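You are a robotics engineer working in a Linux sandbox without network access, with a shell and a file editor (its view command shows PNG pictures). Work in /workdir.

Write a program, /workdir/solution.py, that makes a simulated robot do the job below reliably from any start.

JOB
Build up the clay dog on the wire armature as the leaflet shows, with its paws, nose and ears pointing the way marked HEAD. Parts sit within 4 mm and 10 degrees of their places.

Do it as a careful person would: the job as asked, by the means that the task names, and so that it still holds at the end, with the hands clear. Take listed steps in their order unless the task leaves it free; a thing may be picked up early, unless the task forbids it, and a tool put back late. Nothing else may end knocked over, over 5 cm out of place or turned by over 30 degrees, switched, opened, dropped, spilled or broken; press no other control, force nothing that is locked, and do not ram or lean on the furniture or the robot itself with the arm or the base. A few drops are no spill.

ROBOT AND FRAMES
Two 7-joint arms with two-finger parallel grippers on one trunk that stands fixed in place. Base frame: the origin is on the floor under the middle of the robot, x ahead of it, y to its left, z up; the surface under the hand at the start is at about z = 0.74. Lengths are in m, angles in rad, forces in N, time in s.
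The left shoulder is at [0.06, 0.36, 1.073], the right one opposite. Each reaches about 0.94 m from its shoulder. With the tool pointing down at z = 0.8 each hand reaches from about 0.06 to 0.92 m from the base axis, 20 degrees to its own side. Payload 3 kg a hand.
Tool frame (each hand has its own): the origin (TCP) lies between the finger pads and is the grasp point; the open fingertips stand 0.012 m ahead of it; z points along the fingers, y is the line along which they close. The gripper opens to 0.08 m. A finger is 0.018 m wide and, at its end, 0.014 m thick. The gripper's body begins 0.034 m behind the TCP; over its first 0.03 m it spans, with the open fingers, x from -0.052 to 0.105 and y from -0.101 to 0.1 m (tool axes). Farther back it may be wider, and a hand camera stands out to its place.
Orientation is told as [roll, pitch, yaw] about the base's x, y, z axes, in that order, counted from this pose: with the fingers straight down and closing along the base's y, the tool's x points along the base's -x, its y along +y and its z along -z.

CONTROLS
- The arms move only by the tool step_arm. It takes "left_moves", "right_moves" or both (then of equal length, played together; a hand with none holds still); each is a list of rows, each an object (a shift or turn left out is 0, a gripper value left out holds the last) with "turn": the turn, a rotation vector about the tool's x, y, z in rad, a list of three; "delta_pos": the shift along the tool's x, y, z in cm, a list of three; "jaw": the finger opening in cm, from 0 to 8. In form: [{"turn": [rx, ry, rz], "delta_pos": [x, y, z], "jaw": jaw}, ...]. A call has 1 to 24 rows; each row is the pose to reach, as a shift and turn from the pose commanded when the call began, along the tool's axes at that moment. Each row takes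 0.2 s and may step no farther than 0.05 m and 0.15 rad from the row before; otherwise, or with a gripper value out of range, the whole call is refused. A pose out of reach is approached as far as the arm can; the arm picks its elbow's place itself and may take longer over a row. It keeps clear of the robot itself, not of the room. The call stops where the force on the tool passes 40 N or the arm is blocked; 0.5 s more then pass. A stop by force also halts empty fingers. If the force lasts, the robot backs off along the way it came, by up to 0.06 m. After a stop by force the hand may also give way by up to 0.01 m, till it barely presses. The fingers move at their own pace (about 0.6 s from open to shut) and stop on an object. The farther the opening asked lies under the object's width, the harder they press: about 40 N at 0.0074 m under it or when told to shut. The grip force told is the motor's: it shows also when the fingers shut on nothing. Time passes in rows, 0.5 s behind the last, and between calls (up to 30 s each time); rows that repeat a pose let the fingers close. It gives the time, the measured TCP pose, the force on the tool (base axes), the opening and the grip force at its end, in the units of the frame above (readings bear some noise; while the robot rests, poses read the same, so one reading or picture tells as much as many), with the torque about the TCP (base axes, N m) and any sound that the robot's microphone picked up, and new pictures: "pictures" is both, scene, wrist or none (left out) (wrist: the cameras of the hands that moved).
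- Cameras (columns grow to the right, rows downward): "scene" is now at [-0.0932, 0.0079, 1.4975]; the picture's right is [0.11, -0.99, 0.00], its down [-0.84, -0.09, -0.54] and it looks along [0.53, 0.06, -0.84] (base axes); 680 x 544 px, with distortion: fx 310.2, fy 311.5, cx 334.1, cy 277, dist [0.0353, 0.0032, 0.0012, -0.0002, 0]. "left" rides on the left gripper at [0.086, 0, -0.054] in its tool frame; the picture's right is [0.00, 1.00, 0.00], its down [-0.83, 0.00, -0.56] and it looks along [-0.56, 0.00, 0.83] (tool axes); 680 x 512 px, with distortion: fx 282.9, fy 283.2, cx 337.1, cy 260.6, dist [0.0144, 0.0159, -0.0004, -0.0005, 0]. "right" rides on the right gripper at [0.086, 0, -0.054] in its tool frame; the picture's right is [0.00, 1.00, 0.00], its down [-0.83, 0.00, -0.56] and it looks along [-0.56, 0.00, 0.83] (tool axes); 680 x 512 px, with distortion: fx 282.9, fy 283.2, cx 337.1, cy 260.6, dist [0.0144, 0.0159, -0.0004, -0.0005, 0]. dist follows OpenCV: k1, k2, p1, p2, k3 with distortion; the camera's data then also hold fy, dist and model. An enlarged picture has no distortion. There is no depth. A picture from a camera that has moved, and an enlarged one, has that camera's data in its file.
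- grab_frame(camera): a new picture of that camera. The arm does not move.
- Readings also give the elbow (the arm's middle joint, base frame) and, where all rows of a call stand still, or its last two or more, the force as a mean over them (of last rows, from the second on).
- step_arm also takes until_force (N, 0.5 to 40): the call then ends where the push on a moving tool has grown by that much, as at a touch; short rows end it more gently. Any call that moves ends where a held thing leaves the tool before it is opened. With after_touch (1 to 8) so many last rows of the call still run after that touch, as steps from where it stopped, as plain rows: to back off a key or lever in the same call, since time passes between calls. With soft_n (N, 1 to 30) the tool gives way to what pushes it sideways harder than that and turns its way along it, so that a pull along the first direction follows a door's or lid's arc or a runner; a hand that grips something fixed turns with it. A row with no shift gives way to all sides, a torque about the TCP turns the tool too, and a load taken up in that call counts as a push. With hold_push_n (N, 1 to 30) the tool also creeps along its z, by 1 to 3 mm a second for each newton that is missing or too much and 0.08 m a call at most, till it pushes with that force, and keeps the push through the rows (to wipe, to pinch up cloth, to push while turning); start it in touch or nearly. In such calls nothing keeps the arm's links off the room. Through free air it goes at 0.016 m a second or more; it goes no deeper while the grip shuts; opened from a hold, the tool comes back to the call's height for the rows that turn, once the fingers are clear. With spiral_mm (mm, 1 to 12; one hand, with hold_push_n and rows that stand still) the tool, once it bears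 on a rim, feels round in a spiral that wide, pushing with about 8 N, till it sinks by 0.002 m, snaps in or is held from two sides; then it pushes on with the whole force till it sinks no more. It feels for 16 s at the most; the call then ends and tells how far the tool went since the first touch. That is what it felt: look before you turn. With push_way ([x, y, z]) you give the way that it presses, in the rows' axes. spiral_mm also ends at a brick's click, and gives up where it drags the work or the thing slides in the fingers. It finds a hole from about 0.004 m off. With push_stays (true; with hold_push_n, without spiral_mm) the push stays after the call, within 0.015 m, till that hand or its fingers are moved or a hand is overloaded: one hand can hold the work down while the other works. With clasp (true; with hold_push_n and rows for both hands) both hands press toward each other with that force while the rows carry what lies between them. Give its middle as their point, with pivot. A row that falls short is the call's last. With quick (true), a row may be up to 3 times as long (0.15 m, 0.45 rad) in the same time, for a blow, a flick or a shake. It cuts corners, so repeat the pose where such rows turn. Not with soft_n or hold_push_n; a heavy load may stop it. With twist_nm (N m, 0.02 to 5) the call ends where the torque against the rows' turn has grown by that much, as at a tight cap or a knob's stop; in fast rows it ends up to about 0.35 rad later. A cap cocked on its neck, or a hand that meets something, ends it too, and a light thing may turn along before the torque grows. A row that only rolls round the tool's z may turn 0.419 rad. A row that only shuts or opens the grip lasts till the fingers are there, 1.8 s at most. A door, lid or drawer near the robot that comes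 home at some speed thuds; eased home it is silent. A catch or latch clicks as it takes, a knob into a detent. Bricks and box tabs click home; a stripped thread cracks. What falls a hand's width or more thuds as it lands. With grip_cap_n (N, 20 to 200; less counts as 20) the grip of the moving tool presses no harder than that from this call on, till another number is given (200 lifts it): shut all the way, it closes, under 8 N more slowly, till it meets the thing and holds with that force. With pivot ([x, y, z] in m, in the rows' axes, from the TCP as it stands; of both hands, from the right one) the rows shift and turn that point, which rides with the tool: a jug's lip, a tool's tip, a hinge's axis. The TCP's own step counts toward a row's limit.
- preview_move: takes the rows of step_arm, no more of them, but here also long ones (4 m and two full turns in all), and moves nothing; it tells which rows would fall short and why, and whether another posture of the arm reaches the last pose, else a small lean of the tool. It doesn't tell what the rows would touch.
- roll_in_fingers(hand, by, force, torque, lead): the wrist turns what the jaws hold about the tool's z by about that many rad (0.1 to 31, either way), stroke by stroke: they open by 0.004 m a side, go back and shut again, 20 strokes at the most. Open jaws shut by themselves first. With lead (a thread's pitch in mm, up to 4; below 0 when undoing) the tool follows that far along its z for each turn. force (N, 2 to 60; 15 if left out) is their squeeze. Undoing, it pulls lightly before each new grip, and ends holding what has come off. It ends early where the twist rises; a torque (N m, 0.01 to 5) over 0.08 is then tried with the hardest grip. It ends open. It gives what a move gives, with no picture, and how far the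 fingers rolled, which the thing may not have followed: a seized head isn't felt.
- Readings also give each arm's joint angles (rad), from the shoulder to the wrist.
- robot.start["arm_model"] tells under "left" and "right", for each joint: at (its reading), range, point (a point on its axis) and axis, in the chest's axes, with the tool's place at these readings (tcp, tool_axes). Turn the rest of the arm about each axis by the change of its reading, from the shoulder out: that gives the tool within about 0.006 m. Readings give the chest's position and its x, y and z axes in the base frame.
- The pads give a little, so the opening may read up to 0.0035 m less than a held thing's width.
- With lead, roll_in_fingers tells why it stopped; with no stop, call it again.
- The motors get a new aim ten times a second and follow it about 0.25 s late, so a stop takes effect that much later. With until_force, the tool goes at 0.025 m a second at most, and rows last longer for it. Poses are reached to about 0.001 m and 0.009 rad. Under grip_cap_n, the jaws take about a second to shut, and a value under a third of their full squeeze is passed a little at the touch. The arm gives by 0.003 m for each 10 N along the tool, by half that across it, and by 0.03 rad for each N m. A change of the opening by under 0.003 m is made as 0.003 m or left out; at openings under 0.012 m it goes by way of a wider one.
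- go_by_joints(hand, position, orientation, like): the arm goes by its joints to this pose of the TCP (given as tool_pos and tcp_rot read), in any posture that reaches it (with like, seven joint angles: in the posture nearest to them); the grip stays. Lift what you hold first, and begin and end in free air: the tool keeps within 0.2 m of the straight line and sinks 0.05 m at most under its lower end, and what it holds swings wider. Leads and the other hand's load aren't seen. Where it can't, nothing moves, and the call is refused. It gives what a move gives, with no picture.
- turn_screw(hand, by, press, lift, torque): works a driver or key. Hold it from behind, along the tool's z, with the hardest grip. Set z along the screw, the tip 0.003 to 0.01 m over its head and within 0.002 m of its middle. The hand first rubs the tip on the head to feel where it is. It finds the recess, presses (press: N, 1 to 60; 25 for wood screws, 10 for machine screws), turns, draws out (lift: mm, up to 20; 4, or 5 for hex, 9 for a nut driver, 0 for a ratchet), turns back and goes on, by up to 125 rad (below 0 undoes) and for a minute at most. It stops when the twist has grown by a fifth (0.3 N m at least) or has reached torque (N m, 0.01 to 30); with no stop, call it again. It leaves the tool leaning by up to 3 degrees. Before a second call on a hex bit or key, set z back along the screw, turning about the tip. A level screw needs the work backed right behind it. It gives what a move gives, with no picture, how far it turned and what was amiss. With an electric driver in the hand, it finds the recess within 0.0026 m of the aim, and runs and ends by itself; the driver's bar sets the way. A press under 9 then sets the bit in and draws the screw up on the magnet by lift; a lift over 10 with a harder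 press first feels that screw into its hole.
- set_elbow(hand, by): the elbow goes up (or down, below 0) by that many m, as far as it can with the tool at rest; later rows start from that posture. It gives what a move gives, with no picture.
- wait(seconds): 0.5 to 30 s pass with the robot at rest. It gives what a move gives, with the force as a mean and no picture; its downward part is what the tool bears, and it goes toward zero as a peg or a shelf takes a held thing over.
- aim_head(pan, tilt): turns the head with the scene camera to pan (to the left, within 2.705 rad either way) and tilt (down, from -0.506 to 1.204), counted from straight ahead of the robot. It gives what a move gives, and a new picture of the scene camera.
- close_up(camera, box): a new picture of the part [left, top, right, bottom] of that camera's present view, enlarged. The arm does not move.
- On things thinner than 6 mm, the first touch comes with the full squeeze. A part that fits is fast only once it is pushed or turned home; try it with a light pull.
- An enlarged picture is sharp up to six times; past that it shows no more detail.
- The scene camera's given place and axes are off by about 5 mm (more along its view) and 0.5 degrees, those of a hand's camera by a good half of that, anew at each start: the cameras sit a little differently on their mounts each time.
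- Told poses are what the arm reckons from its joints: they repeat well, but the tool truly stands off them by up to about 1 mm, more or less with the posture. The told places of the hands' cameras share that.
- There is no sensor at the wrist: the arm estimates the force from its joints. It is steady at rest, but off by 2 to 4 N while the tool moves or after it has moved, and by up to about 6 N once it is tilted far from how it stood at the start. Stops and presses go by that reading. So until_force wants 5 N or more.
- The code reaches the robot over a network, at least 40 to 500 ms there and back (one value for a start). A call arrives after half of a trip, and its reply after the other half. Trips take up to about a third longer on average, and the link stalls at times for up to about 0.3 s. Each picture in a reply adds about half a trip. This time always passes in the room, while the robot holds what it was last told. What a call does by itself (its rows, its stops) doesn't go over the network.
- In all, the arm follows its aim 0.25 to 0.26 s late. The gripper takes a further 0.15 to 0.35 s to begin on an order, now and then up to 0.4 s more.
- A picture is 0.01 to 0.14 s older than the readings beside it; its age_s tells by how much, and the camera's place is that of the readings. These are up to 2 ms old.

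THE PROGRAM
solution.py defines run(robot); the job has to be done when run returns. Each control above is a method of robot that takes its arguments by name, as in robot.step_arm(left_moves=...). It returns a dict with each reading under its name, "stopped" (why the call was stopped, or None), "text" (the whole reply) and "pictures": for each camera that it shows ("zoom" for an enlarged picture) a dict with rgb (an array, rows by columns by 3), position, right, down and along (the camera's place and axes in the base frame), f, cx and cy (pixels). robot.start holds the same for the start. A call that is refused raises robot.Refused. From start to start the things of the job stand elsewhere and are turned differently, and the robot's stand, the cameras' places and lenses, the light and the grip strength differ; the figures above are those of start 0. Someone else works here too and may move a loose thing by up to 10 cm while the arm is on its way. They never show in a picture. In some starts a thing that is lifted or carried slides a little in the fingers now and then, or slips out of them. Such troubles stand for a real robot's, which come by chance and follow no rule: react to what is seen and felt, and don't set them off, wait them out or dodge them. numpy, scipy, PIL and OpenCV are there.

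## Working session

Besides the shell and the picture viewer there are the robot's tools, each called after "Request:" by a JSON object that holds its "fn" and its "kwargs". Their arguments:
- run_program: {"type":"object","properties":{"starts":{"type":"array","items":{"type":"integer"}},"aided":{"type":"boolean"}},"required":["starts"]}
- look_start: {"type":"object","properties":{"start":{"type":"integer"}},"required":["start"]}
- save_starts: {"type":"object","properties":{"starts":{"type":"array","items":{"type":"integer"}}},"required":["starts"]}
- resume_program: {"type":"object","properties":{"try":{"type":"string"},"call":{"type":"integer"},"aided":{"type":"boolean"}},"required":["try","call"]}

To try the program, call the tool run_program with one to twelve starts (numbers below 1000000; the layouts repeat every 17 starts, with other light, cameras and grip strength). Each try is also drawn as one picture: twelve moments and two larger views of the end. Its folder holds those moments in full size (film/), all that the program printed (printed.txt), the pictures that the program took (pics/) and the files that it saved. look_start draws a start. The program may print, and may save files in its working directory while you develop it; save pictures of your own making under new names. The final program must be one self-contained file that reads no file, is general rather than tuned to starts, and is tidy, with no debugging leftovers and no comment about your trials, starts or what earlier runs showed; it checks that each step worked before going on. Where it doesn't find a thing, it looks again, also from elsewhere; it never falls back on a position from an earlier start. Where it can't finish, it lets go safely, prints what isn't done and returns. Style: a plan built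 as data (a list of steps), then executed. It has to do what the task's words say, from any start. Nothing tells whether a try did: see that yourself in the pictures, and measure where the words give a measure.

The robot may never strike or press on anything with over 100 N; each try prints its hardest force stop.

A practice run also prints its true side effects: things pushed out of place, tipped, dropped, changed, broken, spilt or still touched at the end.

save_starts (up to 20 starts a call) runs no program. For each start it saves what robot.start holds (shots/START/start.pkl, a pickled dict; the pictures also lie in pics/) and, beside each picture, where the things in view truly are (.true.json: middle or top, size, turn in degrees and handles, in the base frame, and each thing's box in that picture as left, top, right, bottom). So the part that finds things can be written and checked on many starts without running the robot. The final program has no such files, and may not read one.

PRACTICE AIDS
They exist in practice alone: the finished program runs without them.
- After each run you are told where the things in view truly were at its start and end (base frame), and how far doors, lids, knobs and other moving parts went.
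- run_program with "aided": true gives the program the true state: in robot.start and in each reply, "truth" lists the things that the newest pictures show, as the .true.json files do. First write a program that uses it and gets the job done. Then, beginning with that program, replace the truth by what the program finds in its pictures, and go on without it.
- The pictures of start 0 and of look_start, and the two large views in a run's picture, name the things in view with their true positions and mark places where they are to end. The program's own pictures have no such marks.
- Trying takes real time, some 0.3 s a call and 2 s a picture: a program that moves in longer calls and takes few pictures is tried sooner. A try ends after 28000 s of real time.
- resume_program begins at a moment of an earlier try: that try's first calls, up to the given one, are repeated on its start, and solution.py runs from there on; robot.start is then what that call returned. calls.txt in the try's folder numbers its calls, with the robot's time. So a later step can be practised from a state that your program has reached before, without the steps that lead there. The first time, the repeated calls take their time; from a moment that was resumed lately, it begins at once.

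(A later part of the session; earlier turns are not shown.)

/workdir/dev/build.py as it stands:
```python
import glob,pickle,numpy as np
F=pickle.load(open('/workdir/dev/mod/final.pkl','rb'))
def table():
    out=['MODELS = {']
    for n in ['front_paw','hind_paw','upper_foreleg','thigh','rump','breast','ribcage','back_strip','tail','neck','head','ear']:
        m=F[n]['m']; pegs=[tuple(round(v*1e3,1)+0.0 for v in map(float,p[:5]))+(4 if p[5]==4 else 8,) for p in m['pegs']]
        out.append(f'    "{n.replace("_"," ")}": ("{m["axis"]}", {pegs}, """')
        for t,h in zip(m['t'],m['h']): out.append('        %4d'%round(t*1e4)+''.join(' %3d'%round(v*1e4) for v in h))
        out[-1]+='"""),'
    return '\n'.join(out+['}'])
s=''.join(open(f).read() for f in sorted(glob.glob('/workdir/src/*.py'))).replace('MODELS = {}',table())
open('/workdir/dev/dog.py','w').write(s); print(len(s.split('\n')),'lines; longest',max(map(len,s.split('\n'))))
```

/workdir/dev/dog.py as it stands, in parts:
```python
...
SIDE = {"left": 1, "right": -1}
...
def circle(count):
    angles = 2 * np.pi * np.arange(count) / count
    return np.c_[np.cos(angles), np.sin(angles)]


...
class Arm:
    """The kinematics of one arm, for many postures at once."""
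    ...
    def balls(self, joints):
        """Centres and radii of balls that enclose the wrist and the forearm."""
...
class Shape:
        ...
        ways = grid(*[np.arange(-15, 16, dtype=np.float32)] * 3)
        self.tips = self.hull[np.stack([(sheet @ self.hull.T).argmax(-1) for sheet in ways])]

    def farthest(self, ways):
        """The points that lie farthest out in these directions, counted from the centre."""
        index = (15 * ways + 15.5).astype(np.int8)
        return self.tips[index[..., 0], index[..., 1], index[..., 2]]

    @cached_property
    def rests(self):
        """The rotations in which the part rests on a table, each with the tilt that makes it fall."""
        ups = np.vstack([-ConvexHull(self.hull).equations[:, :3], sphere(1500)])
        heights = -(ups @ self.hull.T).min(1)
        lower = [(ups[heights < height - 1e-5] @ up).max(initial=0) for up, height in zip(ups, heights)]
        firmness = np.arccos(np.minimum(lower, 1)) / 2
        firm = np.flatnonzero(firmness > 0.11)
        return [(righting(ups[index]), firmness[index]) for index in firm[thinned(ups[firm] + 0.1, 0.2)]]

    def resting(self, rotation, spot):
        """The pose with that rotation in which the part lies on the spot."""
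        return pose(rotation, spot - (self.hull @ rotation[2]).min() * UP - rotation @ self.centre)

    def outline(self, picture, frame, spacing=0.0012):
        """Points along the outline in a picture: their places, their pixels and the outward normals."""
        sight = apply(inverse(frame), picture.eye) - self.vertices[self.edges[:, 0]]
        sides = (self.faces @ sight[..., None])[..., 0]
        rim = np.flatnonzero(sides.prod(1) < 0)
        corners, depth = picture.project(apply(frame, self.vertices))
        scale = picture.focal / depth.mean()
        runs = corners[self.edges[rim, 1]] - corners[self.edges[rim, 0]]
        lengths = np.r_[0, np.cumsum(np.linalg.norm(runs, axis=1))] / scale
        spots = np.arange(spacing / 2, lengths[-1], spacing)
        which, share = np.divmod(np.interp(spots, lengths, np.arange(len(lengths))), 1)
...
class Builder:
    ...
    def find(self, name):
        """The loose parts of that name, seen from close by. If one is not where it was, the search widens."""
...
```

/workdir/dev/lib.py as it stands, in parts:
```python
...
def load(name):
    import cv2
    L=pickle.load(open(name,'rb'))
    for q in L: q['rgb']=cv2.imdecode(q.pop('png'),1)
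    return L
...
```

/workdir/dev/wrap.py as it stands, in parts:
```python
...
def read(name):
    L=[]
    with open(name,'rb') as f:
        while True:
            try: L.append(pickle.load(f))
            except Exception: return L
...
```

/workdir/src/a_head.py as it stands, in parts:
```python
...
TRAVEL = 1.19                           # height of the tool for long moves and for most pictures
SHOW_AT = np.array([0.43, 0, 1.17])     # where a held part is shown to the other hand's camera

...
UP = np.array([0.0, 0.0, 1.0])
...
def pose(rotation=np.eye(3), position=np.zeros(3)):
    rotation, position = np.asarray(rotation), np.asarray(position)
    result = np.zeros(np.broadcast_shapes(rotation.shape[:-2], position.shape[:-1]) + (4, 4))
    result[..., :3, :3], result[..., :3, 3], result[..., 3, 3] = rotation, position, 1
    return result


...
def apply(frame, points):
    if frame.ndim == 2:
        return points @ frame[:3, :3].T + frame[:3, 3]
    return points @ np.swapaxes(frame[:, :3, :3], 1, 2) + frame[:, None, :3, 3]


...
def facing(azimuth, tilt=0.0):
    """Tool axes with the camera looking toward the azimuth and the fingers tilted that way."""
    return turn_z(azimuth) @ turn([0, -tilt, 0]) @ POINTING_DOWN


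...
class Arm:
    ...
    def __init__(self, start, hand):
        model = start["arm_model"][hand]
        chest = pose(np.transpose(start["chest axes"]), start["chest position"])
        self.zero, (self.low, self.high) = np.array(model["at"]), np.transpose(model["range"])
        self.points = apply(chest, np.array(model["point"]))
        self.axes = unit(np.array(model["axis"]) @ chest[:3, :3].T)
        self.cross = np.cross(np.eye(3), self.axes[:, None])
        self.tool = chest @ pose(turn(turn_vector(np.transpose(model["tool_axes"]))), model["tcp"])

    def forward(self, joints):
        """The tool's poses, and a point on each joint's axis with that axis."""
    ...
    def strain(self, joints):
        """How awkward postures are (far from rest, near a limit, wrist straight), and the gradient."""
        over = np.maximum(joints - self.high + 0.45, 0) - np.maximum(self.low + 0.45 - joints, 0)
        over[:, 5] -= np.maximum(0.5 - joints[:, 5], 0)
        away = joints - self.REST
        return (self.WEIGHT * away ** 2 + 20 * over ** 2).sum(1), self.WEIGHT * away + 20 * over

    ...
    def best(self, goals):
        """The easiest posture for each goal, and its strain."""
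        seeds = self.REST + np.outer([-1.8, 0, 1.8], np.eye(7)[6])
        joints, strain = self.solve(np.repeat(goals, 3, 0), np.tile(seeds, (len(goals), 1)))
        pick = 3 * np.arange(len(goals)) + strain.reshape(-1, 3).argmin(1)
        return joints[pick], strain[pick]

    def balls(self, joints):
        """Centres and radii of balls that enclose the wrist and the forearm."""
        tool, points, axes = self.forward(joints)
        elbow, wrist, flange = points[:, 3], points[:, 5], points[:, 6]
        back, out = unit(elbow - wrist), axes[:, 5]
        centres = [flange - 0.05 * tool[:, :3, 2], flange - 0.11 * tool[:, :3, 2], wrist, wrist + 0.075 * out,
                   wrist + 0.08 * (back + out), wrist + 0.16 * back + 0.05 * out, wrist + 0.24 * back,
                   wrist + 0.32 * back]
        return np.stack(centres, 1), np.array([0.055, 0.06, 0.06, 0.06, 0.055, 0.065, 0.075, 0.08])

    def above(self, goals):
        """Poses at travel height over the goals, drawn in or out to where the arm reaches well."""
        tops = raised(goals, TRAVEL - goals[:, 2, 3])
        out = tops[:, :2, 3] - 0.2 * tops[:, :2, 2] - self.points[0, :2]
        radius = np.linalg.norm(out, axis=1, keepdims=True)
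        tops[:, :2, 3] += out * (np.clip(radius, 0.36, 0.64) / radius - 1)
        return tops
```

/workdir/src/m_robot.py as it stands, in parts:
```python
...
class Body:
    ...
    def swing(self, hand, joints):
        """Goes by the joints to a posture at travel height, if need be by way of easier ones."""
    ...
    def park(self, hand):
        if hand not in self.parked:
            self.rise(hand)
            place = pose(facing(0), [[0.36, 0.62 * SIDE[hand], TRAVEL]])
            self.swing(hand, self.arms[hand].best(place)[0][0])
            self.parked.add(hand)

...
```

```bash
cd /workdir && grep -v -e ATTEMPT -e ' hover' -e ' peck' -e ' down' runs/014_start108/log.txt | cut -c1-250
```

```text
175 249s c13 armature [0.0, 0.0, 0.0, -50.2, -449.9, 768.0] {'left': array([ 0.4, -0.4,  0. ]), 'right': array([-0.3,  0.1, -0. ])} 17
208 308s c24 move front paw seat 6.3 l w18 | (0.231 -0.148) up  0 tilt+45 roll +0 az-126 c0.0 drop0 | (0.435 0.005) up  0 tilt+45 roll +0 az-180 c0.6 drop2
210 322s c24   refused go_by_joints it found no way there; nothing moved
212 324s c24   refused go_by_joints it found no way there; nothing moved
215 328s c24   refused go_by_joints it found no way there; nothing moved
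215 328s c24 PRINT Trying again, as the left arm found no way.
247 377s c35 move front paw seat 6.9 r w15 | (0.231 -0.148) up  0 tilt+30 roll +0 az 107 c0.0 drop0 | (0.464 0.005) up  0 tilt+30 roll +0 az  53 c3.8 drop15
255 405s c35 grasp 15.3 15.3 [-0.1, -0.0, 0.1, 0.6, 0.2, 0.0]
267 427s c36 measure front paw right [-0.4, -0.1, -0.9, 0.4, -1.0, -0.6] 0.92
275 446s c36 PRINT Trying again, as the front paw sits badly in the fingers.
307 497s c45 move front paw seat 6.8 r w15 | (0.232 -0.147) up  0 tilt+30 roll -0 az 106 c0.0 drop0 | (0.464 0.005) up  0 tilt+30 roll +0 az  53 c3.8 drop15
314 518s c45 grasp 15.3 15.3 [0.0, 0.2, 0.1, -0.7, -0.5, -1.0]
326 539s c46 measure front paw right [-0.1, -0.4, -0.3, -0.3, -0.0, -0.5] 0.93
353 589s c46 inspect front paw [-0.1, 0.2, 2.2, -0.2, -0.5, -0.2] 0.62
369 615s c48 move front paw seat 5.2 r w16 | (0.319 0.355) up  0 tilt+30 roll -0 az-150 c0.0 drop0 | (0.435 0.005) up  0 tilt+30 roll +0 az 128 c0.5 drop2
371 623s c48 PRINT Trying again, as the right hand did not get there: out of reach.
388 649s c51 move front paw seat 7.7 l w17 | (0.319 0.355) up  0 tilt+45 roll +0 az-105 c0.0 drop0 | (0.435 0.005) up  0 tilt+45 roll +0 az 173 c0.0 drop0
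390 658s c51 PRINT Trying again, as the left hand did not get there: out of reach.
407 687s c53 move front paw seat 7.9 r w16 | (0.319 0.355) up  0 tilt+60 roll -0 az-150 c0.0 drop0 | (0.435 0.005) up  0 tilt+60 roll +0 az 128 c0.2 drop1
409 693s c53 PRINT Trying again, as the right hand did not get there: out of reach.
426 720s c62 move front paw stage 2.6 l w16 | (0.319 0.355) up  0 tilt+15 roll +0 az   1 c0.0 drop0 | (0.496 0.415) up  0 tilt+15 roll +0 az   1 c0.0 drop0
433 744s c62 grasp 16.1 16.3 [0.0, 0.1, -0.1, -0.4, -0.3, 0.2]
445 765s c62 measure front paw left [-0.1, 0.1, -2.8, -0.3, -0.4, 0.4] 0.93
450 778s c62   STOP step_arm stopped in row 3 (left hand): the force on the tool changed by as much as was asked; the commanded pose now li 
470 808s c65 move front paw seat 6.0 r w16 | (0.495 0.416) up  0 tilt+45 roll +0 az-140 c0.0 drop0 | (0.435 0.005) up  0 tilt+45 roll +0 az 135 c0.4 drop2
477 826s c65 grasp 16.2 15.5 [-0.3, 0.1, 0.1, -0.5, 0.4, 0.0]
489 845s c65 measure front paw right [-0.7, -1.0, -0.7, 0.7, -0.5, 0.6] 0.92
516 896s c66 inspect front paw [-0.2, -0.1, 0.4, 0.1, 0.1, 0.1] 0.65
548 947s c74 move hind paw seat 5.2 r w25 | (0.412 -0.385) up  0 tilt+45 roll -0 az  62 c0.0 drop0 | (0.464 -0.118) up  0 tilt+45 roll +0 az   8 c0.5 drop2
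556 970s c74 grasp 25.0 23.8 [0.1, 0.2, 0.0, -0.2, -0.0, -0.2]
568 992s c74 measure hind paw right [-0.5, -1.1, -0.8, 0.8, -0.5, -0.7] 0.89
595 1039s c75 inspect hind paw [-0.6, -0.3, -1.8, 0.0, 0.2, 0.2] 0.65
611 1064s c77 move hind paw seat 6.2 r w25 | (0.477 -0.348) up  0 tilt+45 roll +0 az -30 c0.0 drop0 | (0.435 -0.118) up  0 tilt+45 roll +0 az-180 c0.0 drop0
618 1079s c77 grasp 25.1 24.1 [0.2, -0.2, -0.2, 0.1, 0.0, 0.2]
630 1099s c78 measure hind paw right [-0.1, 0.5, 0.4, -0.4, -0.5, 0.1] 0.87
637 1117s c78   STOP step_arm stopped in row 5 (right hand): the force on the tool changed by as much as was asked; the commanded pose now l 
657 1147s c78 inspect hind paw [-0.2, -0.1, 1.3, -0.1, -0.7, 0.4] 0.67
689 1193s c83 move upper foreleg seat 3.6 r w31 | (0.232 0.062) up  0 tilt+15 roll +0 az 150 c0.0 drop0 | (0.464 0.005) up  0 tilt+15 roll +0 az   8 c1.2 drop5
697 1215s c83 grasp 31.4 29.8 [0.2, 0.3, 0.1, 0.3, -0.7, 0.7]
709 1235s c83 measure upper foreleg right [-0.5, -1.3, 0.9, 0.9, -0.8, 1.1] 0.97
735 1281s c83 inspect upper foreleg [-0.1, -0.1, -0.2, 0.4, -0.3, 0.4] 0.74
751 1305s c84 move upper foreleg seat 3.6 l w31 | (0.557 0.140) up  0 tilt -0 roll +0 az -11 c0.0 drop0 | (0.435 0.005) up  0 tilt +0 roll +0 az  -7 c1.4 drop6
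759 1323s c84 grasp 31.2 29.3 [0.0, -0.1, -0.2, 0.2, -0.6, 0.1]
771 1343s c85 measure upper foreleg left [0.3, -0.9, -0.8, 0.3, -0.9, 0.7] 0.97
797 1388s c85 inspect upper foreleg [-0.2, 0.0, 2.3, -0.4, -0.0, 0.5] 0.72
829 1438s c90 move thigh seat 3.0 r w41 | (0.423 -0.471) up  0 tilt+15 roll +0 az  -4 c0.0 drop0 | (0.464 -0.118) up  0 tilt+15 roll +0 az   0 c0.3 drop1
836 1459s c90 grasp 41.0 39.5 [-0.0, 0.0, -0.4, 0.4, 0.4, -0.3]
848 1480s c91 measure thigh right [0.3, 0.2, 0.5, 0.0, 1.2, -0.6] 0.94
874 1525s c91 inspect thigh [0.3, 0.0, -0.8, -0.5, 0.3, 0.5] 0.75
890 1548s c93 move thigh seat 4.4 r w41 | (0.361 -0.431) up  0 tilt+15 roll +0 az -23 c0.0 drop0 | (0.435 -0.118) up  0 tilt+15 roll +0 az 173 c0.2 drop1
897 1567s c94 grasp 40.8 39.3 [0.4, -0.1, -0.1, -0.0, 0.4, -0.4]
909 1586s c94 measure thigh right [0.3, 0.7, 0.9, -0.3, -0.5, -0.2] 0.95
935 1632s c94 inspect thigh [-0.0, -0.1, -0.6, -0.3, -0.2, 0.2] 0.72
951 1652s c96 move rump seat 1.7 l w48 | (0.601 -0.086) up  0 tilt-15 roll -0 az  23 c0.0 drop0 | (0.450 -0.118) up  0 tilt-15 roll +0 az-105 c0.0 drop0
959 1671s c96 grasp 48.4 48.4 [-0.2, 0.1, -0.1, -0.3, 0.2, -0.2]
971 1691s c96 measure rump left [0.4, -0.0, 0.1, 0.2, 0.3, -0.4] 0.81
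997 1735s c97 inspect rump [-0.1, 0.0, 0.3, -0.7, 0.2, 1.0] 0.65
1013 1760s c100 move breast seat 2.8 l w50 | (0.459 0.145) up  1 tilt+30 roll +1 az -93 c0.0 drop0 | (0.450 0.005) up  0 tilt+30 roll +0 az -90 c0.0 drop0
1020 1779s c101 grasp 50.5 51.5 [0.1, 0.1, -0.2, -0.1, -0.1, -0.0]
1032 1800s c101 measure breast left [1.1, 0.4, -0.2, -0.4, 0.0, -0.2] 0.82
1058 1844s c101 inspect breast [-0.2, 0.1, 0.3, 0.6, 0.2, 0.4] 0.67
1074 1868s c112 move ribcage stage 7.3 r w47 | (0.629 -0.293) up  1 tilt+31 roll -0 az 132 c0.0 drop0 | (0.498 0.420) up  0 tilt+30 roll +0 az-138 c0.0 drop0
1082 1897s c112 grasp 46.9 43.8 [0.1, -0.1, -0.2, -0.3, -0.2, 0.0]
1084 1900s c112   STOP step_arm stopped in row 5 (right hand): the held thing left the tool; the commanded pose is now the measured one THUD
1088 1906s c112 PRINT Trying again, as the ribcage slipped.
1139 1981s c119 move ribcage stage 7.0 l w69 | (0.598 -0.164) up112 tilt +8 roll -3 az -77 c0.0 drop0 | (0.482 0.442) up 69 tilt+52 roll +7 az 102 c0.7 drop0
1146 2000s c119 grasp 68.9 68.1 [0.1, 0.1, -0.0, 0.1, 0.0, -0.1]
1158 2021s c120 measure ribcage left [-0.1, 0.3, 1.2, -0.6, 0.4, 0.0] 0.71
1183 2068s c168 move ribcage stage 7.2 l w67 | (0.479 0.440) up 81 tilt+39 roll -3 az 102 c0.0 drop0 | (0.377 0.401) up 97 tilt+23 roll -7 az -79 c0.0 drop0
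1191 2116s c168 grasp 67.3 67.0 [-0.3, 0.0, 0.2, -0.3, 0.4, -0.2]
1203 2137s c168 measure ribcage left [-0.1, 0.2, 0.1, -0.1, 0.5, 0.8] 0.72
1208 2148s c168   STOP step_arm stopped in row 3 (left hand): the force on the tool changed by as much as was asked; the commanded pose now li 
1228 2181s c175 move ribcage stage 5.9 l w60 | (0.375 0.411) up112 tilt-27 roll -8 az-168 c0.0 drop0 | (0.368 0.461) up 85 tilt+62 roll -5 az  24 c0.0 drop0
1236 2206s c175 grasp 60.3 60.3 [0.0, 0.1, 0.1, 0.4, 0.2, 0.0]
1248 2225s c176 measure ribcage left [-0.9, -0.1, 0.6, 0.1, 0.2, 0.4] 0.73
1253 2236s c176   STOP step_arm stopped in row 3 (left hand): the held thing left the tool; the commanded pose is now the measured one 
1273 2270s c186 move ribcage stage 5.5 r w47 | (0.377 0.430) up 85 tilt-40 roll -1 az  23 c0.0 drop0 | (0.450 0.172) up  0 tilt+45 roll +0 az 159 c0.0 drop0
1275 2286s c186 PRINT Trying again, as the right hand did not get there: out of reach.
1292 2311s c193 move ribcage stage 5.5 r w47 | (0.377 0.430) up 85 tilt+55 roll +1 az-157 c0.0 drop0 | (0.450 0.172) up  0 tilt-30 roll +0 az -21 c0.0 drop0
1295 2328s c193 PRINT Trying again, as the right hand did not get there: out of reach.
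1312 2351s c209 move ribcage stage 4.3 l w49 | (0.377 0.430) up 85 tilt+20 roll +0 az  38 c0.0 drop0 | (0.408 0.471) up 85 tilt+20 roll +0 az -97 c0.0 drop0
1319 2384s c209 grasp 48.6 48.0 [0.2, -0.1, 0.0, -0.6, -0.3, -0.4]
1331 2404s c209 measure ribcage left [-0.3, -0.1, -1.0, -1.2, -0.2, 0.4] 0.78
1340 2421s c209 PRINT Stopped, as the ribcage could not be put on. Not done: ribcage, back strip, tail, neck, head, ear.
```

```bash
cd /workdir/dev && export OMP_NUM_THREADS=1 OPENBLAS_NUM_THREADS=1 && cat > r1.py <<'E'
from wrap import *
np.set_printoptions(precision=2)
L=read(sys.argv[1]+'/rec.pkl')
for a in sys.argv[2:]:
  lo,hi=(map(int,a.split('-')) if '-' in a else (int(a),)*2)
  for n in range(lo,hi+1):
    nm,k,r=L[n]; h=k.get('hand') or k.get('camera') or ('left' if 'left_moves' in k else 'right')
    ks={a:(np.array(b) if a in('position','like') else '%d rows last %s'%(len(b),np.array(b[-1].get('delta_pos',0))) if 'moves' in a else b) for a,b in k.items() if a!='orientation'}
    print(n,nm,ks)
    if isinstance(r,str): print('    REFUSED',r); continue
    if h+'_tool_pos' in r: print('    ',np.array(r[h+'_tool_pos']),np.array(r[h+'_joint angles']),'F',np.array(r[h+'_wrist_force']),'w',r[h+'_grip_width'],r[h+'_grip_force'],[l[:260] for l in r['text'].split('\n') if not l.startswith(('left_','right_','time','chest','head','truth'))][:3])
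E
python3 r1.py ../runs/014_start108 370-371 389-390 408-409 1274-1275 1293-1295 1080-1084; python3 r1.py ../runs/014_start112 1319-1322 1344 1366 1388
```

```text
370 go_by_joints {'hand': 'right', 'position': array([0.3 , 0.31, 1.19]), 'like': array([ 1.17,  0.27,  0.15,  1.54, -0.48,  0.99, -2.17])}
     [0.3  0.31 1.19] [ 1.13  0.27  0.2   1.55 -0.5   0.99 -2.16] F [-1.3 -2.   1.2] w 0.0283 0.1 []
371 step_arm {'right_moves': '9 rows last [-12.51  -2.66  26.93]'}
     [0.31 0.35 0.9 ] [ 0.96  0.73  0.37  1.59 -1.02  0.67 -1.71] F [-2.1 -2.5  1.3] w 0.0283 0.1 ["right joints allow a turn about the tool's z of: [0.524, -1.92]"]
389 go_by_joints {'hand': 'left', 'position': array([0.4 , 0.3 , 1.19]), 'like': array([ 0.13, -0.67,  0.35,  2.47, -0.57,  1.45, -1.33])}
     [0.4  0.3  1.19] [ 0.13 -0.67  0.35  2.47 -0.57  1.45 -1.33] F [2.9 0.4 2.7] w 0.08 0.1 []
390 step_arm {'left_moves': '10 rows last [-19.02  -9.4   23.14]'}
     [0.32 0.36 0.91] [ 1.15 -0.62 -0.77  3.03 -1.22  1.36 -0.5 ] F [1.  1.  1.7] w 0.0295 0.0 ["left hand out of reach, approached as far as the arm can: row 10 (row 10: the arm would meet the robot's body; short by 0.022 m and 0.0 rad)", "left joints allow a turn about the tool's z of: [0.0, -2.443]"]
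408 go_by_joints {'hand': 'right', 'position': array([0.31, 0.35, 1.19]), 'like': array([ 1.32,  0.31, -0.01,  1.63, -1.18,  0.72, -1.6 ])}
     [0.31 0.35 1.19] [ 1.29  0.31  0.03  1.62 -1.19  0.73 -1.6 ] F [ 0.  -3.3  0.9] w 0.0283 0.0 []
409 step_arm {'right_moves': '9 rows last [-25.61   0.17  14.8 ]'}
     [0.31 0.35 1.08] [ 1.31  0.41 -0.    1.71 -1.4   0.66 -1.33] F [ 0.3 -4.6  1.6] w 0.0283 0.1 ['right hand out of reach, approached as far as the arm can: row 4 (row 4: the arm would meet the other arm; short by 0.016 m and 0.0 rad)', "right joints allow a turn about the tool's z of: [3.316, -2.269]"]
1274 go_by_joints {'hand': 'right', 'position': array([0.31, 0.31, 1.19]), 'like': array([ 1.32,  0.27, -0.01,  1.57, -0.68,  0.95,  1.21])}
     [0.31 0.31 1.19] [ 1.26  0.28  0.07  1.57 -0.71  0.96  1.23] F [-1.7 -3.4  1.4] w 0.0625 0.0 []
1275 step_arm {'right_moves': '10 rows last [15.15  8.79 26.99]'}
     [0.34 0.41 1.09] [ 0.94  0.81  0.66  1.12 -1.17  1.14  1.36] F [-1.3 -2.6  0.3] w 0.0666 0.0 ['right hand out of reach, approached as far as the arm can: row 5 (row 5: the arm would meet the other arm; short by 0.024 m and 0.0 rad)', "right joints allow a turn about the tool's z of: [0.175, -4.887]"]
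1293 go_by_joints {'hand': 'left', 'position': array([0.36, 0.62, 1.19]), 'like': array([-0.53, -0.52, -0.15,  2.28, -0.07,  1.38, -0.64])}
     [0.36 0.62 1.19] [-0.54 -0.52 -0.14  2.28 -0.07  1.38 -0.65] F [1.9 0.6 0.7] w 0.08 0.1 []
1294 go_by_joints {'hand': 'right', 'position': array([0.32, 0.33, 1.19]), 'like': array([ 1.37,  0.3 , -0.05,  1.6 , -1.03,  0.86, -1.67])}
     [0.32 0.33 1.19] [ 1.32  0.3   0.01  1.6  -1.04  0.87 -1.67] F [-1.2 -3.1  1.3] w 0.0666 0.1 []
1295 step_arm {'right_moves': '10 rows last [-22.69  -7.28  21.44]'}
     [0.33 0.39 1.13] [ 1.33  0.54  0.    1.4  -1.07  0.85 -1.62] F [ 0.2 -4.2  1.4] w 0.0585 0.0 ['right hand out of reach, approached as far as the arm can: row 3 (row 3: the arm would meet the other arm; short by 0.005 m and 0.0 rad)', "right joints allow a turn about the tool's z of: [0.175, -1.92]"]
1080 step_arm {'right_moves': '4 rows last [-0.78  0.03  1.28]', 'until_force': 8}
     [ 0.61 -0.27  0.78] [ 0.16  0.54  0.01  2.18 -1.37  0.45 -0.87] F [ 0.4 -0.9 -0.9] w 0.0593 0.0 ["right joints allow a turn about the tool's z of: [4.712, -2.793]"]
1081 step_arm {'right_moves': '1 rows last 0', 'grip_cap_n': 25}
     [ 0.61 -0.27  0.78] [ 0.16  0.54  0.01  2.18 -1.36  0.45 -0.88] F [-0.4 -1.3 -1.4] w 0.0438 24.1 ["right joints allow a turn about the tool's z of: [4.712, -2.793]"]
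1082 wait {'seconds': 0.5}
     [ 0.61 -0.27  0.78] [ 0.16  0.54  0.01  2.18 -1.36  0.45 -0.88] F [-0.4 -1.3 -1.5] w 0.0438 24.7 []
1083 step_arm {'right_moves': '3 rows last [ 1.53 -0.02 -2.58]'}
     [ 0.61 -0.27  0.81] [ 0.14  0.46  0.04  2.22 -1.28  0.47 -0.96] F [-0.5 -2.4 -2.3] w 0.0438 23.8 ["right joints allow a turn about the tool's z of: [4.712, -2.618]"]
1084 step_arm {'right_moves': '11 rows last [ 19.33  -0.36 -32.91]'}
     [ 0.61 -0.27  0.98] [ 0.08  0.07  0.15  2.31 -0.83  0.65 -1.44] F [-1.  -1.6 -0.5] w 0.0072 0.0 ["right joints allow a turn about the tool's z of: [3.491, -2.094]", 'heard: thud', 'stopped in row 5 (right hand): the held thing left the tool; the commanded pose is now the measured one']
1319 go_by_joints {'hand': 'left', 'position': array([0.69, 0.2 , 1.19]), 'like': array([ 0.18,  0.12,  0.06,  1.68,  0.07,  1.09, -0.32])}
     [0.69 0.2  1.19] [ 0.18  0.12  0.06  1.68  0.07  1.08 -0.31] F [-0.6  2.6  0. ] w 0.0264 0.0 []
1320 step_arm {'left_moves': '9 rows last [ 8.32 -0.33 30.71]'}
     [0.69 0.2  0.87] [ 0.18  0.48  0.07  2.03  0.09  0.37 -0.38] F [ 0.7 -0.2  0.4] w 0.0224 0.1 ["left joints allow a turn about the tool's z of: [4.014, -2.967]"]
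1321 close_up {'camera': 'left', 'box': [249, 106, 429, 242]}
1322 step_arm {'left_moves': '3 rows last [2.18 0.1  8.32]', 'until_force': 8}
     [0.69 0.2  0.83] [ 0.16  0.58  0.08  2.01  0.1   0.28 -0.38] F [ 1.4 -0.6 -0.9] w 0.0224 0.0 ["left joints allow a turn about the tool's z of: [4.014, -3.142]", 'the left forearm leant on something, up to 46 N', 'hardest press of base, trunk or arm so far: 45 N']
1344 step_arm {'left_moves': '3 rows last [-2.32  0.05  8.2 ]', 'until_force': 8}
     [0.69 0.2  0.84] [ 0.29  0.56 -0.02  1.94 -0.44  0.54 -1.71] F [ 1.1  1.2 -1.3] w 0.0314 0.1 ["left joints allow a turn about the tool's z of: [2.269, -4.712]", 'the left forearm leant on something, up to 45 N', 'hardest press of base, trunk or arm so far: 45 N']
1366 step_arm {'left_moves': '3 rows last [ 2.29 -0.08  8.19]', 'until_force': 8}
     [0.69 0.2  0.85] [ 0.34  0.56 -0.07  1.94 -0.41  0.53  1.41] F [ 1.5  1.6 -1.3] w 0.0232 0.0 ["left joints allow a turn about the tool's z of: [5.411, -1.571]", 'the left forearm leant on something, up to 45 N', 'hardest press of base, trunk or arm so far: 45 N']
1388 step_arm {'left_moves': '3 rows last [0.18 0.05 8.55]', 'until_force': 8}
     [0.7  0.21 0.81] [ 0.23  0.67  0.01  1.81 -0.04  0.64  0.39] F [ 1.3  1.4 -1.4] w 0.0262 0.0 ["left joints allow a turn about the tool's z of: [4.538, -2.269]", 'the left forearm leant on something, up to 45 N', 'hardest press of base, trunk or arm so far: 45 N']
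```

```bash
cd /workdir/dev && export OMP_NUM_THREADS=1 OPENBLAS_NUM_THREADS=1 && cat > b1.py <<'E'
from wrap import *
T=[]
for n in (0,3,6,9):
    st=pickle.load(open(f'/workdir/shots/{n}/start.pkl','rb')); p=st['pictures']['scene']; im=cv2.resize(p['rgb'][:,:,::-1],None,fx=2,fy=2,interpolation=cv2.INTER_CUBIC)
    R=np.array([p['right'],p['down'],p['along']])
    for h in SIDE:
        a=Arm(st,h); c,r=a.balls(np.array([st[h+'_joint angles']])); 
        for x,rr in zip(c[0],r):
            l=R@(x-p['position']); u=l[:2]/l[2]; u=u*(1+.035*(u@u)); px=2*(u*p['f']+[p['cx'],p['cy']])
            cv2.circle(im,tuple(px.astype(int)),int(2*p['f']*rr/l[2]),(0,255,0),1); cv2.circle(im,tuple(px.astype(int)),3,(0,0,255),-1)
    T.append(im[:480])
cv2.imwrite('/workdir/v/a.png',np.vstack(T[:3]))
E
python3 b1.py
```

```text
(no output)
```

View /workdir/v/a.png

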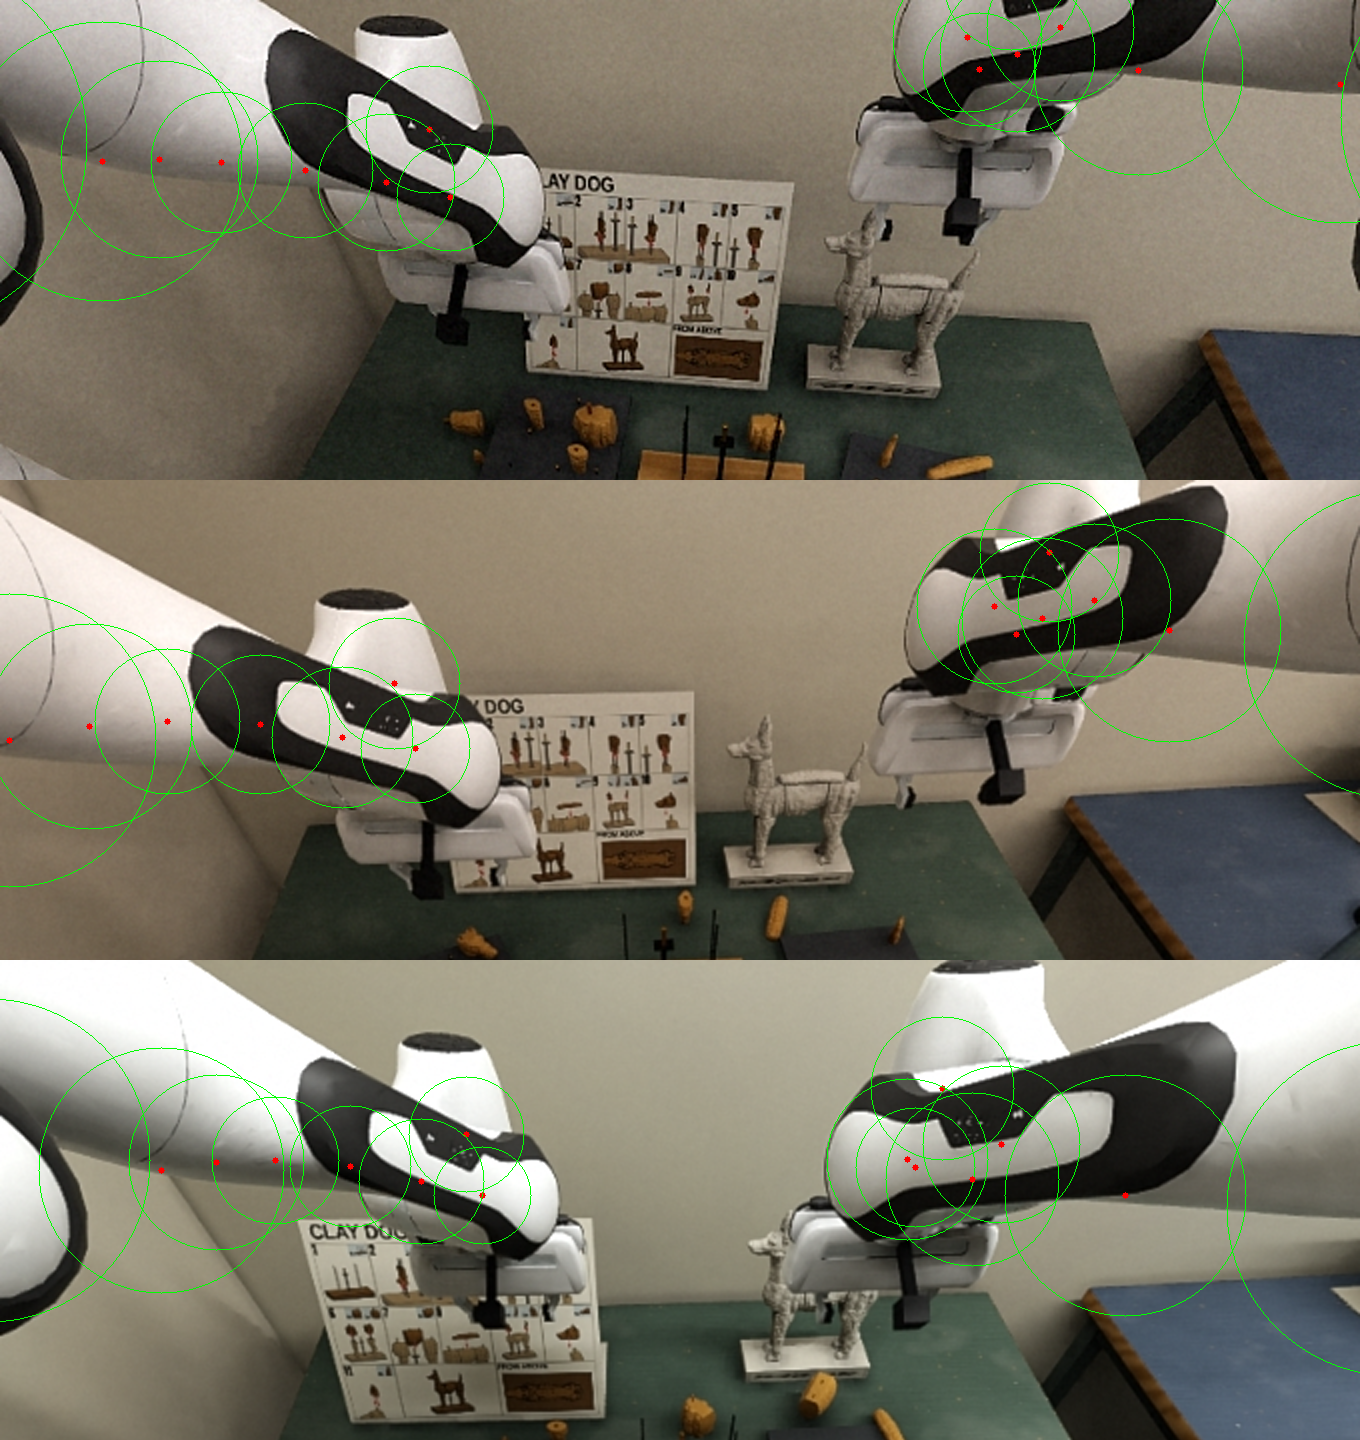

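```bash
cd /workdir && export OMP_NUM_THREADS=1 OPENBLAS_NUM_THREADS=1 && python3 - <<'E'
s=open('src/a_head.py').read()
a=s.index('    def balls('); b=s.index('    def above(')
s=s[:a]+'''    def balls(self, joints):
        """Centres and radii of balls that enclose the wrist and the forearm, which bulges inward."""
        tool, points, axes = self.forward(joints)
        wrist, flange, up = points[:, 5], points[:, 6], -tool[:, :3, 2]
        back, inward = self.side * axes[:, 4], -self.side * axes[:, 5]
        centres = [flange + 0.05 * up, flange + 0.12 * up, wrist, wrist + 0.075 * inward,
                   wrist + 0.08 * (back + inward), wrist + 0.16 * back + 0.05 * inward, wrist + 0.24 * back,
                   wrist + 0.32 * back]
        return np.stack(centres, 1), np.array([0.06, 0.06, 0.07, 0.075, 0.07, 0.08, 0.085, 0.085])

'''+s[b:]
s=s.replace('''        model = start["arm_model"][hand]
''','''        model, self.side = start["arm_model"][hand], SIDE[hand]
''')
open('src/a_head.py','w').write(s)
E
python3 dev/build.py; cd dev; python3 b1.py; cat > b2.py <<'E'
from wrap import *
np.set_printoptions(precision=2)
for run in sys.argv[1:]:
    L=read(run+'/rec.pkl'); arms={h:Arm(L[0][2],h) for h in SIDE}; D=[]
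    for n,(nm,k,r) in enumerate(L):
        if nm!='step_arm' or 'grip_cap_n' not in k: continue
        h='left' if 'left_moves' in k else 'right'; q=np.array([r[h+'_joint angles']]); a=arms[h]
        j,s=a.best(a.forward(q)[0]); d=np.linalg.norm(a.balls(j)[0]-a.balls(q)[0],axis=2)[0]*1e3; D.append(d)
        if d[:5].max()>25: print(n,h,q[0],j[0],s,d.round())
    print(np.percentile(D,[50,90,100],axis=0).round())
E
python3 b2.py ../runs/014_start108 ../runs/014_start112
```

```text
1706 lines; longest 161
638 right [-1.19 -0.97  2.03  2.8  -0.19 -0.57 -1.72] [ 0.43  0.23  0.18  2.59 -2.23  0.57 -0.39] [5.13] [  0.   0. 109. 143. 199. 226. 232. 294.]
[[  0.   0.   2.   3.   4.   6.   7.   8.]
 [  0.   0.   7.   9.  14.  16.  23.  30.]
 [  0.   0. 109. 143. 199. 226. 232. 294.]]
1412 left [ 0.55  0.81 -0.41  1.94 -1.03 -0.09 -1.65] [ 0.18  0.77 -0.02  1.87 -1.51  0.14 -1.38] [5.27] [ 0.  0. 24. 32. 46. 55. 59. 75.]
[[ 0.  0.  2.  2.  4.  6.  8.  9.]
 [ 0.  0.  8. 10. 15. 17. 20. 25.]
 [ 0.  0. 24. 32. 46. 55. 59. 75.]]
```

View /workdir/v/a.png

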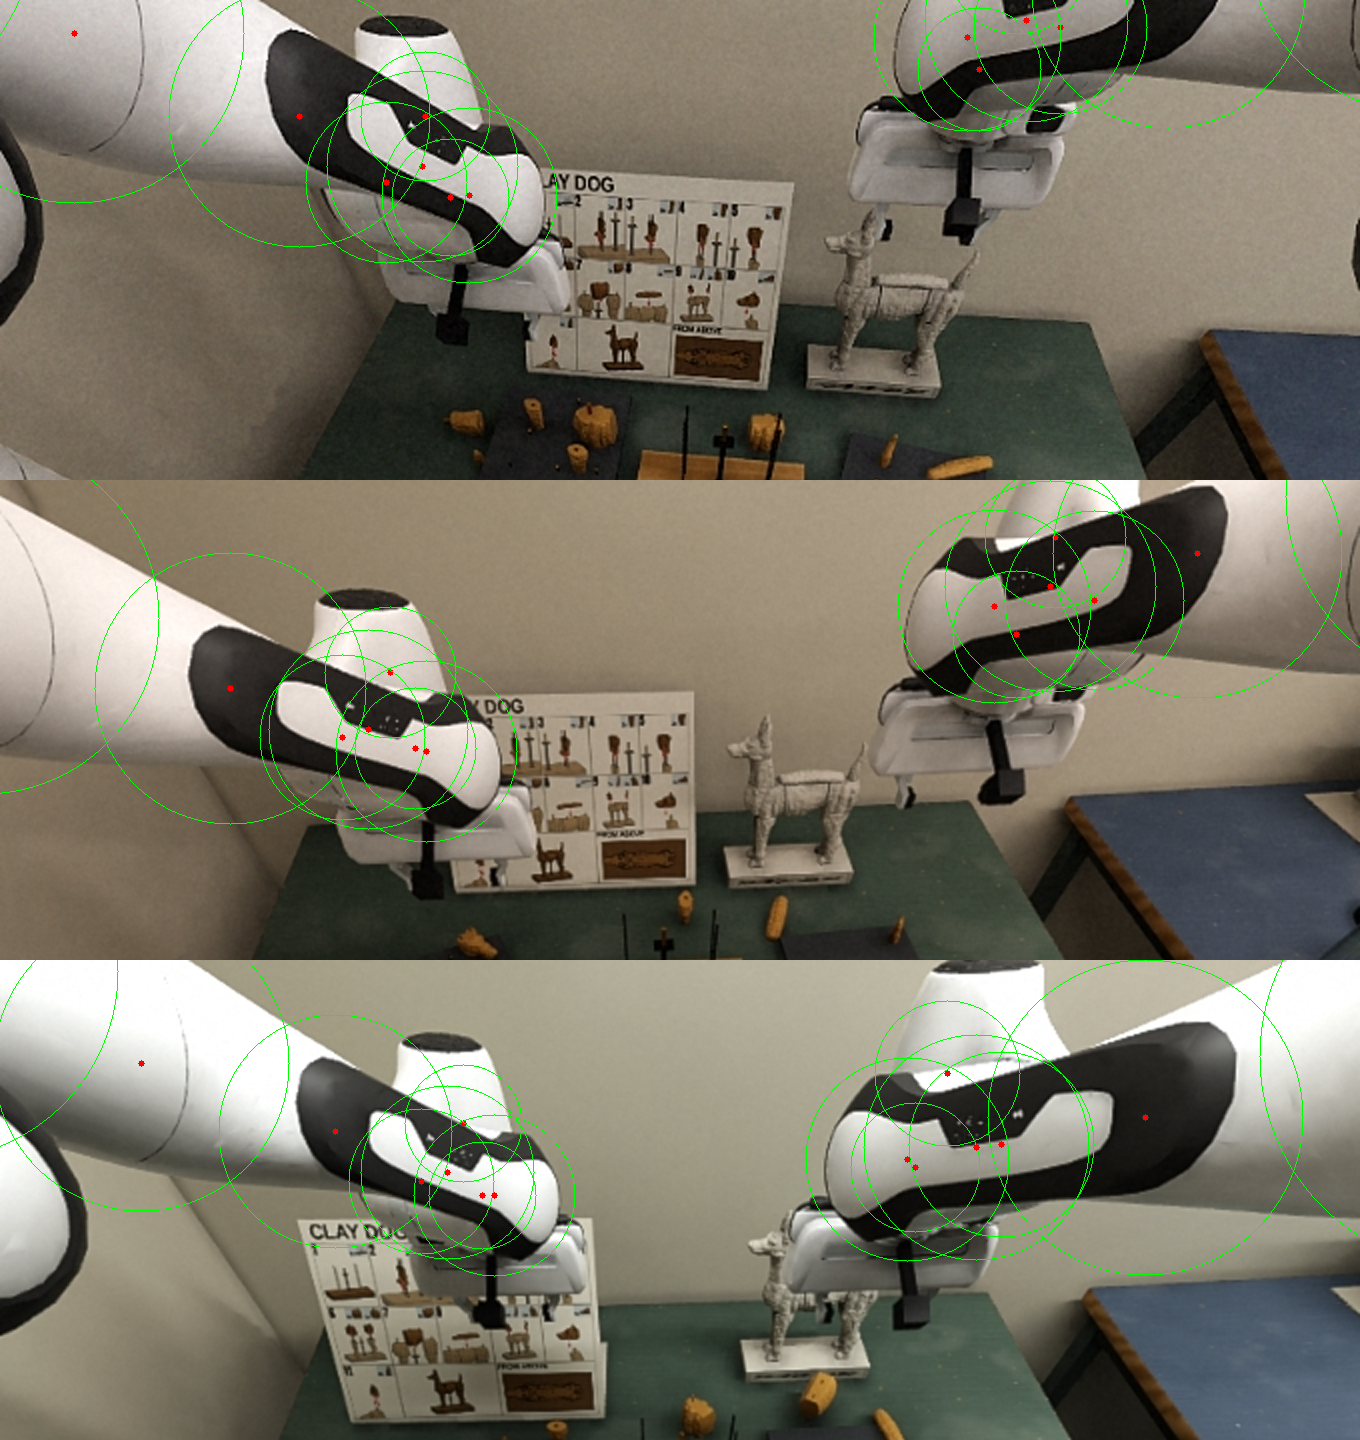

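```bash
cd /workdir && export OMP_NUM_THREADS=1 OPENBLAS_NUM_THREADS=1 && python3 - <<'E'
def sub(f,a,b):
    s=open(f).read(); assert s.count(a)==1,(f,a,s.count(a)); open(f,'w').write(s.replace(a,b))
f='src/a_head.py'
sub(f,'''    def above(self''','''    @cached_property
    def parked(self):
        return self.best(pose(facing(0), [PARK_AT * [1, self.side, 1]]))[0][0]

    def cramped(self, joints):
        """Whether postures bring the hand or the forearm near a pedestal or near the other, parked arm."""
        def with_hand(postures):
            (centres, radii), tool = self.balls(postures), self.forward(postures)[0]
            hand = apply(tool, np.array([[0, -0.05, -0.08], [0, 0.05, -0.08], [0.06, 0, -0.06], [0, 0, -0.02]]))
            return np.hstack([centres, hand]), np.r_[radii, [0.07] * 4]
        (centres, radii), (parked, sizes) = with_hand(joints), with_hand(self.parked[None])
        pedestal = self.points[0] + np.outer([-0.25, -0.12, 0, 0.1], UP)
        others = np.vstack([pedestal, np.vstack([pedestal, parked[0]]) * [1, -1, 1]])
        gaps = np.linalg.norm(centres[:, :, None] - others, axis=3) - radii[:, None] - np.r_[[0.12] * 8, sizes + 0.02]
        return gaps.min((1, 2))

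    def above(self''')
sub(f,"SHOW_AT = ","PARK_AT = np.array([0.36, 0.62, TRAVEL])\nSHOW_AT = ")
sub('src/m_robot.py','''            place = pose(facing(0), [[0.36, 0.62 * SIDE[hand], TRAVEL]])
            self.swing(hand, self.arms[hand].best(place)[0][0])
''','''            self.swing(hand, self.arms[hand].parked)
''')
E
python3 dev/build.py; cd dev; cat > b3.py <<'E'
from wrap import *
np.set_printoptions(precision=2)
for run in sys.argv[1:]:
    L=read(run+'/rec.pkl'); arms={h:Arm(L[0][2],h) for h in SIDE}; G=[]
    for n,(nm,k,r) in enumerate(L):
        if nm not in('step_arm','go_by_joints'): continue
        h=k.get('hand') or ('left' if 'left_moves' in k else 'right'); a=arms[h]
        q=np.array([k['like'] if isinstance(r,str) else r[h+'_joint angles']]); g=a.cramped(q)[0]
        bad=r if isinstance(r,str) else ''.join(l[l.find('(row'):][:70] for l in r['text'].split('\n') if 'out of reach' in l)
        if bad or g<0: print(n,h,a.forward(q)[0][0,:3,3],q[0],'gap %.3f'%g,a.strain(q)[0],bad)
E
python3 b3.py ../runs/014_start108 ../runs/014_start112; python3 r1.py ../runs/014_start108 209-215
```

```text
1722 lines; longest 161
177 right [ 0.21 -0.18  1.19] [ 0.57 -1.09  0.17  2.59  0.15  1.64 -0.39] gap -0.002 [0.41] 
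210 left [ 0.23 -0.15  1.19] [ 1.33  0.29  0.17  1.43 -0.58  2.02 -0.79] gap 0.015 [1.25] it found no way there; nothing moved
212 left [ 0.23 -0.15  1.19] [ 1.33  0.29  0.17  1.43 -0.58  2.02 -0.79] gap 0.015 [1.25] it found no way there; nothing moved
215 left [ 0.23 -0.15  1.19] [ 1.33  0.29  0.17  1.43 -0.58  2.02 -0.79] gap 0.015 [1.25] it found no way there; nothing moved
223 right [ 0.21 -0.18  1.19] [ 0.58 -1.09  0.17  2.59  0.14  1.63 -0.38] gap -0.002 [0.42] 
250 right [ 0.23 -0.14  0.88] [ 0.64 -0.23  0.49  2.86 -0.32  0.91 -0.52] gap -0.001 [1.96] 
276 right [ 0.21 -0.18  1.19] [ 0.58 -1.09  0.16  2.59  0.15  1.63 -0.38] gap -0.001 [0.41] 
371 right [0.31 0.35 0.9 ] [ 0.96  0.73  0.37  1.59 -1.02  0.67 -1.71] gap -0.010 [1.65] 
390 left [0.32 0.36 0.91] [ 1.15 -0.62 -0.77  3.03 -1.22  1.36 -0.5 ] gap -0.096 [6.57] (row 10: the arm would meet the robot's body; short by 0.022 m and 0.0
408 right [0.31 0.35 1.19] [ 1.29  0.31  0.03  1.62 -1.19  0.73 -1.6 ] gap -0.012 [2.03] 
409 right [0.31 0.35 1.08] [ 1.31  0.41 -0.    1.71 -1.4   0.66 -1.33] gap -0.041 [2.57] (row 4: the arm would meet the other arm; short by 0.016 m and 0.0 rad
410 right [0.31 0.35 1.19] [ 1.27  0.31  0.06  1.62 -1.2   0.73 -1.6 ] gap -0.011 [2.04] 
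428 left [0.32 0.36 0.88] [-0.01 -0.34  0.04  2.98  0.02  0.76  0.01] gap -0.026 [3.27] 
524 right [ 0.21 -0.5   1.19] [-0.46 -1.18 -0.16  2.62 -0.15  1.69 -1.07] gap -0.005 [0.44] 
530 right [ 0.21 -0.27  1.19] [ 0.24 -1.29  0.15  2.65  0.14  1.77  0.84] gap -0.027 [0.77] 
633 right [ 0.43 -0.12  0.98] [-0.53 -0.59  1.06  2.82 -1.   -0.1  -1.48] gap -0.016 [10.95] 
634 right [ 0.44 -0.12  0.96] [-0.67 -0.65  1.21  2.81 -0.98 -0.18 -1.43] gap -0.004 [14.76] 
804 right [ 0.21 -0.34  1.19] [-0.05 -1.35  0.06  2.67  0.07  1.82  0.5 ] gap -0.056 [0.81] 
943 right [ 0.23 -0.3   1.19] [ 0.2  -1.38  0.04  2.73  0.09  1.62 -0.3 ] gap -0.056 [0.97] 
1275 right [0.34 0.41 1.09] [ 0.94  0.81  0.66  1.12 -1.17  1.14  1.36] gap -0.048 [2.66] (row 5: the arm would meet the other arm; short by 0.024 m and 0.0 rad
1295 right [0.33 0.39 1.13] [ 1.33  0.54  0.    1.4  -1.07  0.85 -1.62] gap -0.040 [1.8] (row 3: the arm would meet the other arm; short by 0.005 m and 0.0 rad
381 right [ 0.24 -0.33  1.19] [ 0.04 -1.24  0.07  2.65  0.07  1.73  0.07] gap -0.042 [0.48] 
991 right [ 0.28 -0.32  1.19] [ 0.07 -1.24  0.08  2.69  0.06  1.51  0.1 ] gap -0.021 [0.57] 
1108 left [0.27 0.32 1.19] [ 0.05 -1.14  0.07  2.62  0.06  1.66  0.08] gap -0.019 [0.38] 
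209 go_by_joints {'hand': 'right', 'position': array([ 0.36, -0.62,  1.19]), 'like': array([-0.53, -0.52, -0.15,  2.28, -0.07,  1.38, -0.64])}
     [ 0.36 -0.62  1.19] [-0.52 -0.52 -0.16  2.27 -0.08  1.39 -0.64] F [ 0.1 -1.2  1.4] w 0.08 0.0 []
210 go_by_joints {'hand': 'left', 'position': array([ 0.23, -0.15,  1.19]), 'like': array([ 1.33,  0.29,  0.17,  1.43, -0.58,  2.02, -0.79])}
    REFUSED it found no way there; nothing moved
211 go_by_joints {'hand': 'left', 'position': array([0.5 , 0.3 , 1.24]), 'like': array([ 0.08, -0.36,  0.05,  2.02,  0.02,  1.48,  0.12])}
     [0.5  0.3  1.24] [ 0.07 -0.36  0.05  2.01  0.02  1.49  0.12] F [-0.2  0.1  0.3] w 0.08 0.1 []
212 go_by_joints {'hand': 'left', 'position': array([ 0.23, -0.15,  1.19]), 'like': array([ 1.33,  0.29,  0.17,  1.43, -0.58,  2.02, -0.79])}
    REFUSED it found no way there; nothing moved
213 go_by_joints {'hand': 'left', 'position': array([0.5 , 0.3 , 1.24]), 'like': array([ 0.08, -0.36,  0.05,  2.02,  0.02,  1.48, -0.64])}
     [0.5  0.3  1.24] [ 0.08 -0.36  0.04  2.01  0.02  1.49 -0.64] F [0.7 1.1 0.3] w 0.08 0.2 []
214 go_by_joints {'hand': 'left', 'position': array([0.5 , 0.3 , 1.24]), 'like': array([ 0.08, -0.36,  0.05,  2.02,  0.02,  1.48, -0.79])}
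     [0.5  0.3  1.24] [ 0.11 -0.36  0.02  2.01  0.01  1.49 -0.78] F [0.4 0.1 1. ] w 0.08 0.1 []
215 go_by_joints {'hand': 'left', 'position': array([ 0.23, -0.15,  1.19]), 'like': array([ 1.33,  0.29,  0.17,  1.43, -0.58,  2.02, -0.79])}
    REFUSED it found no way there; nothing moved
```

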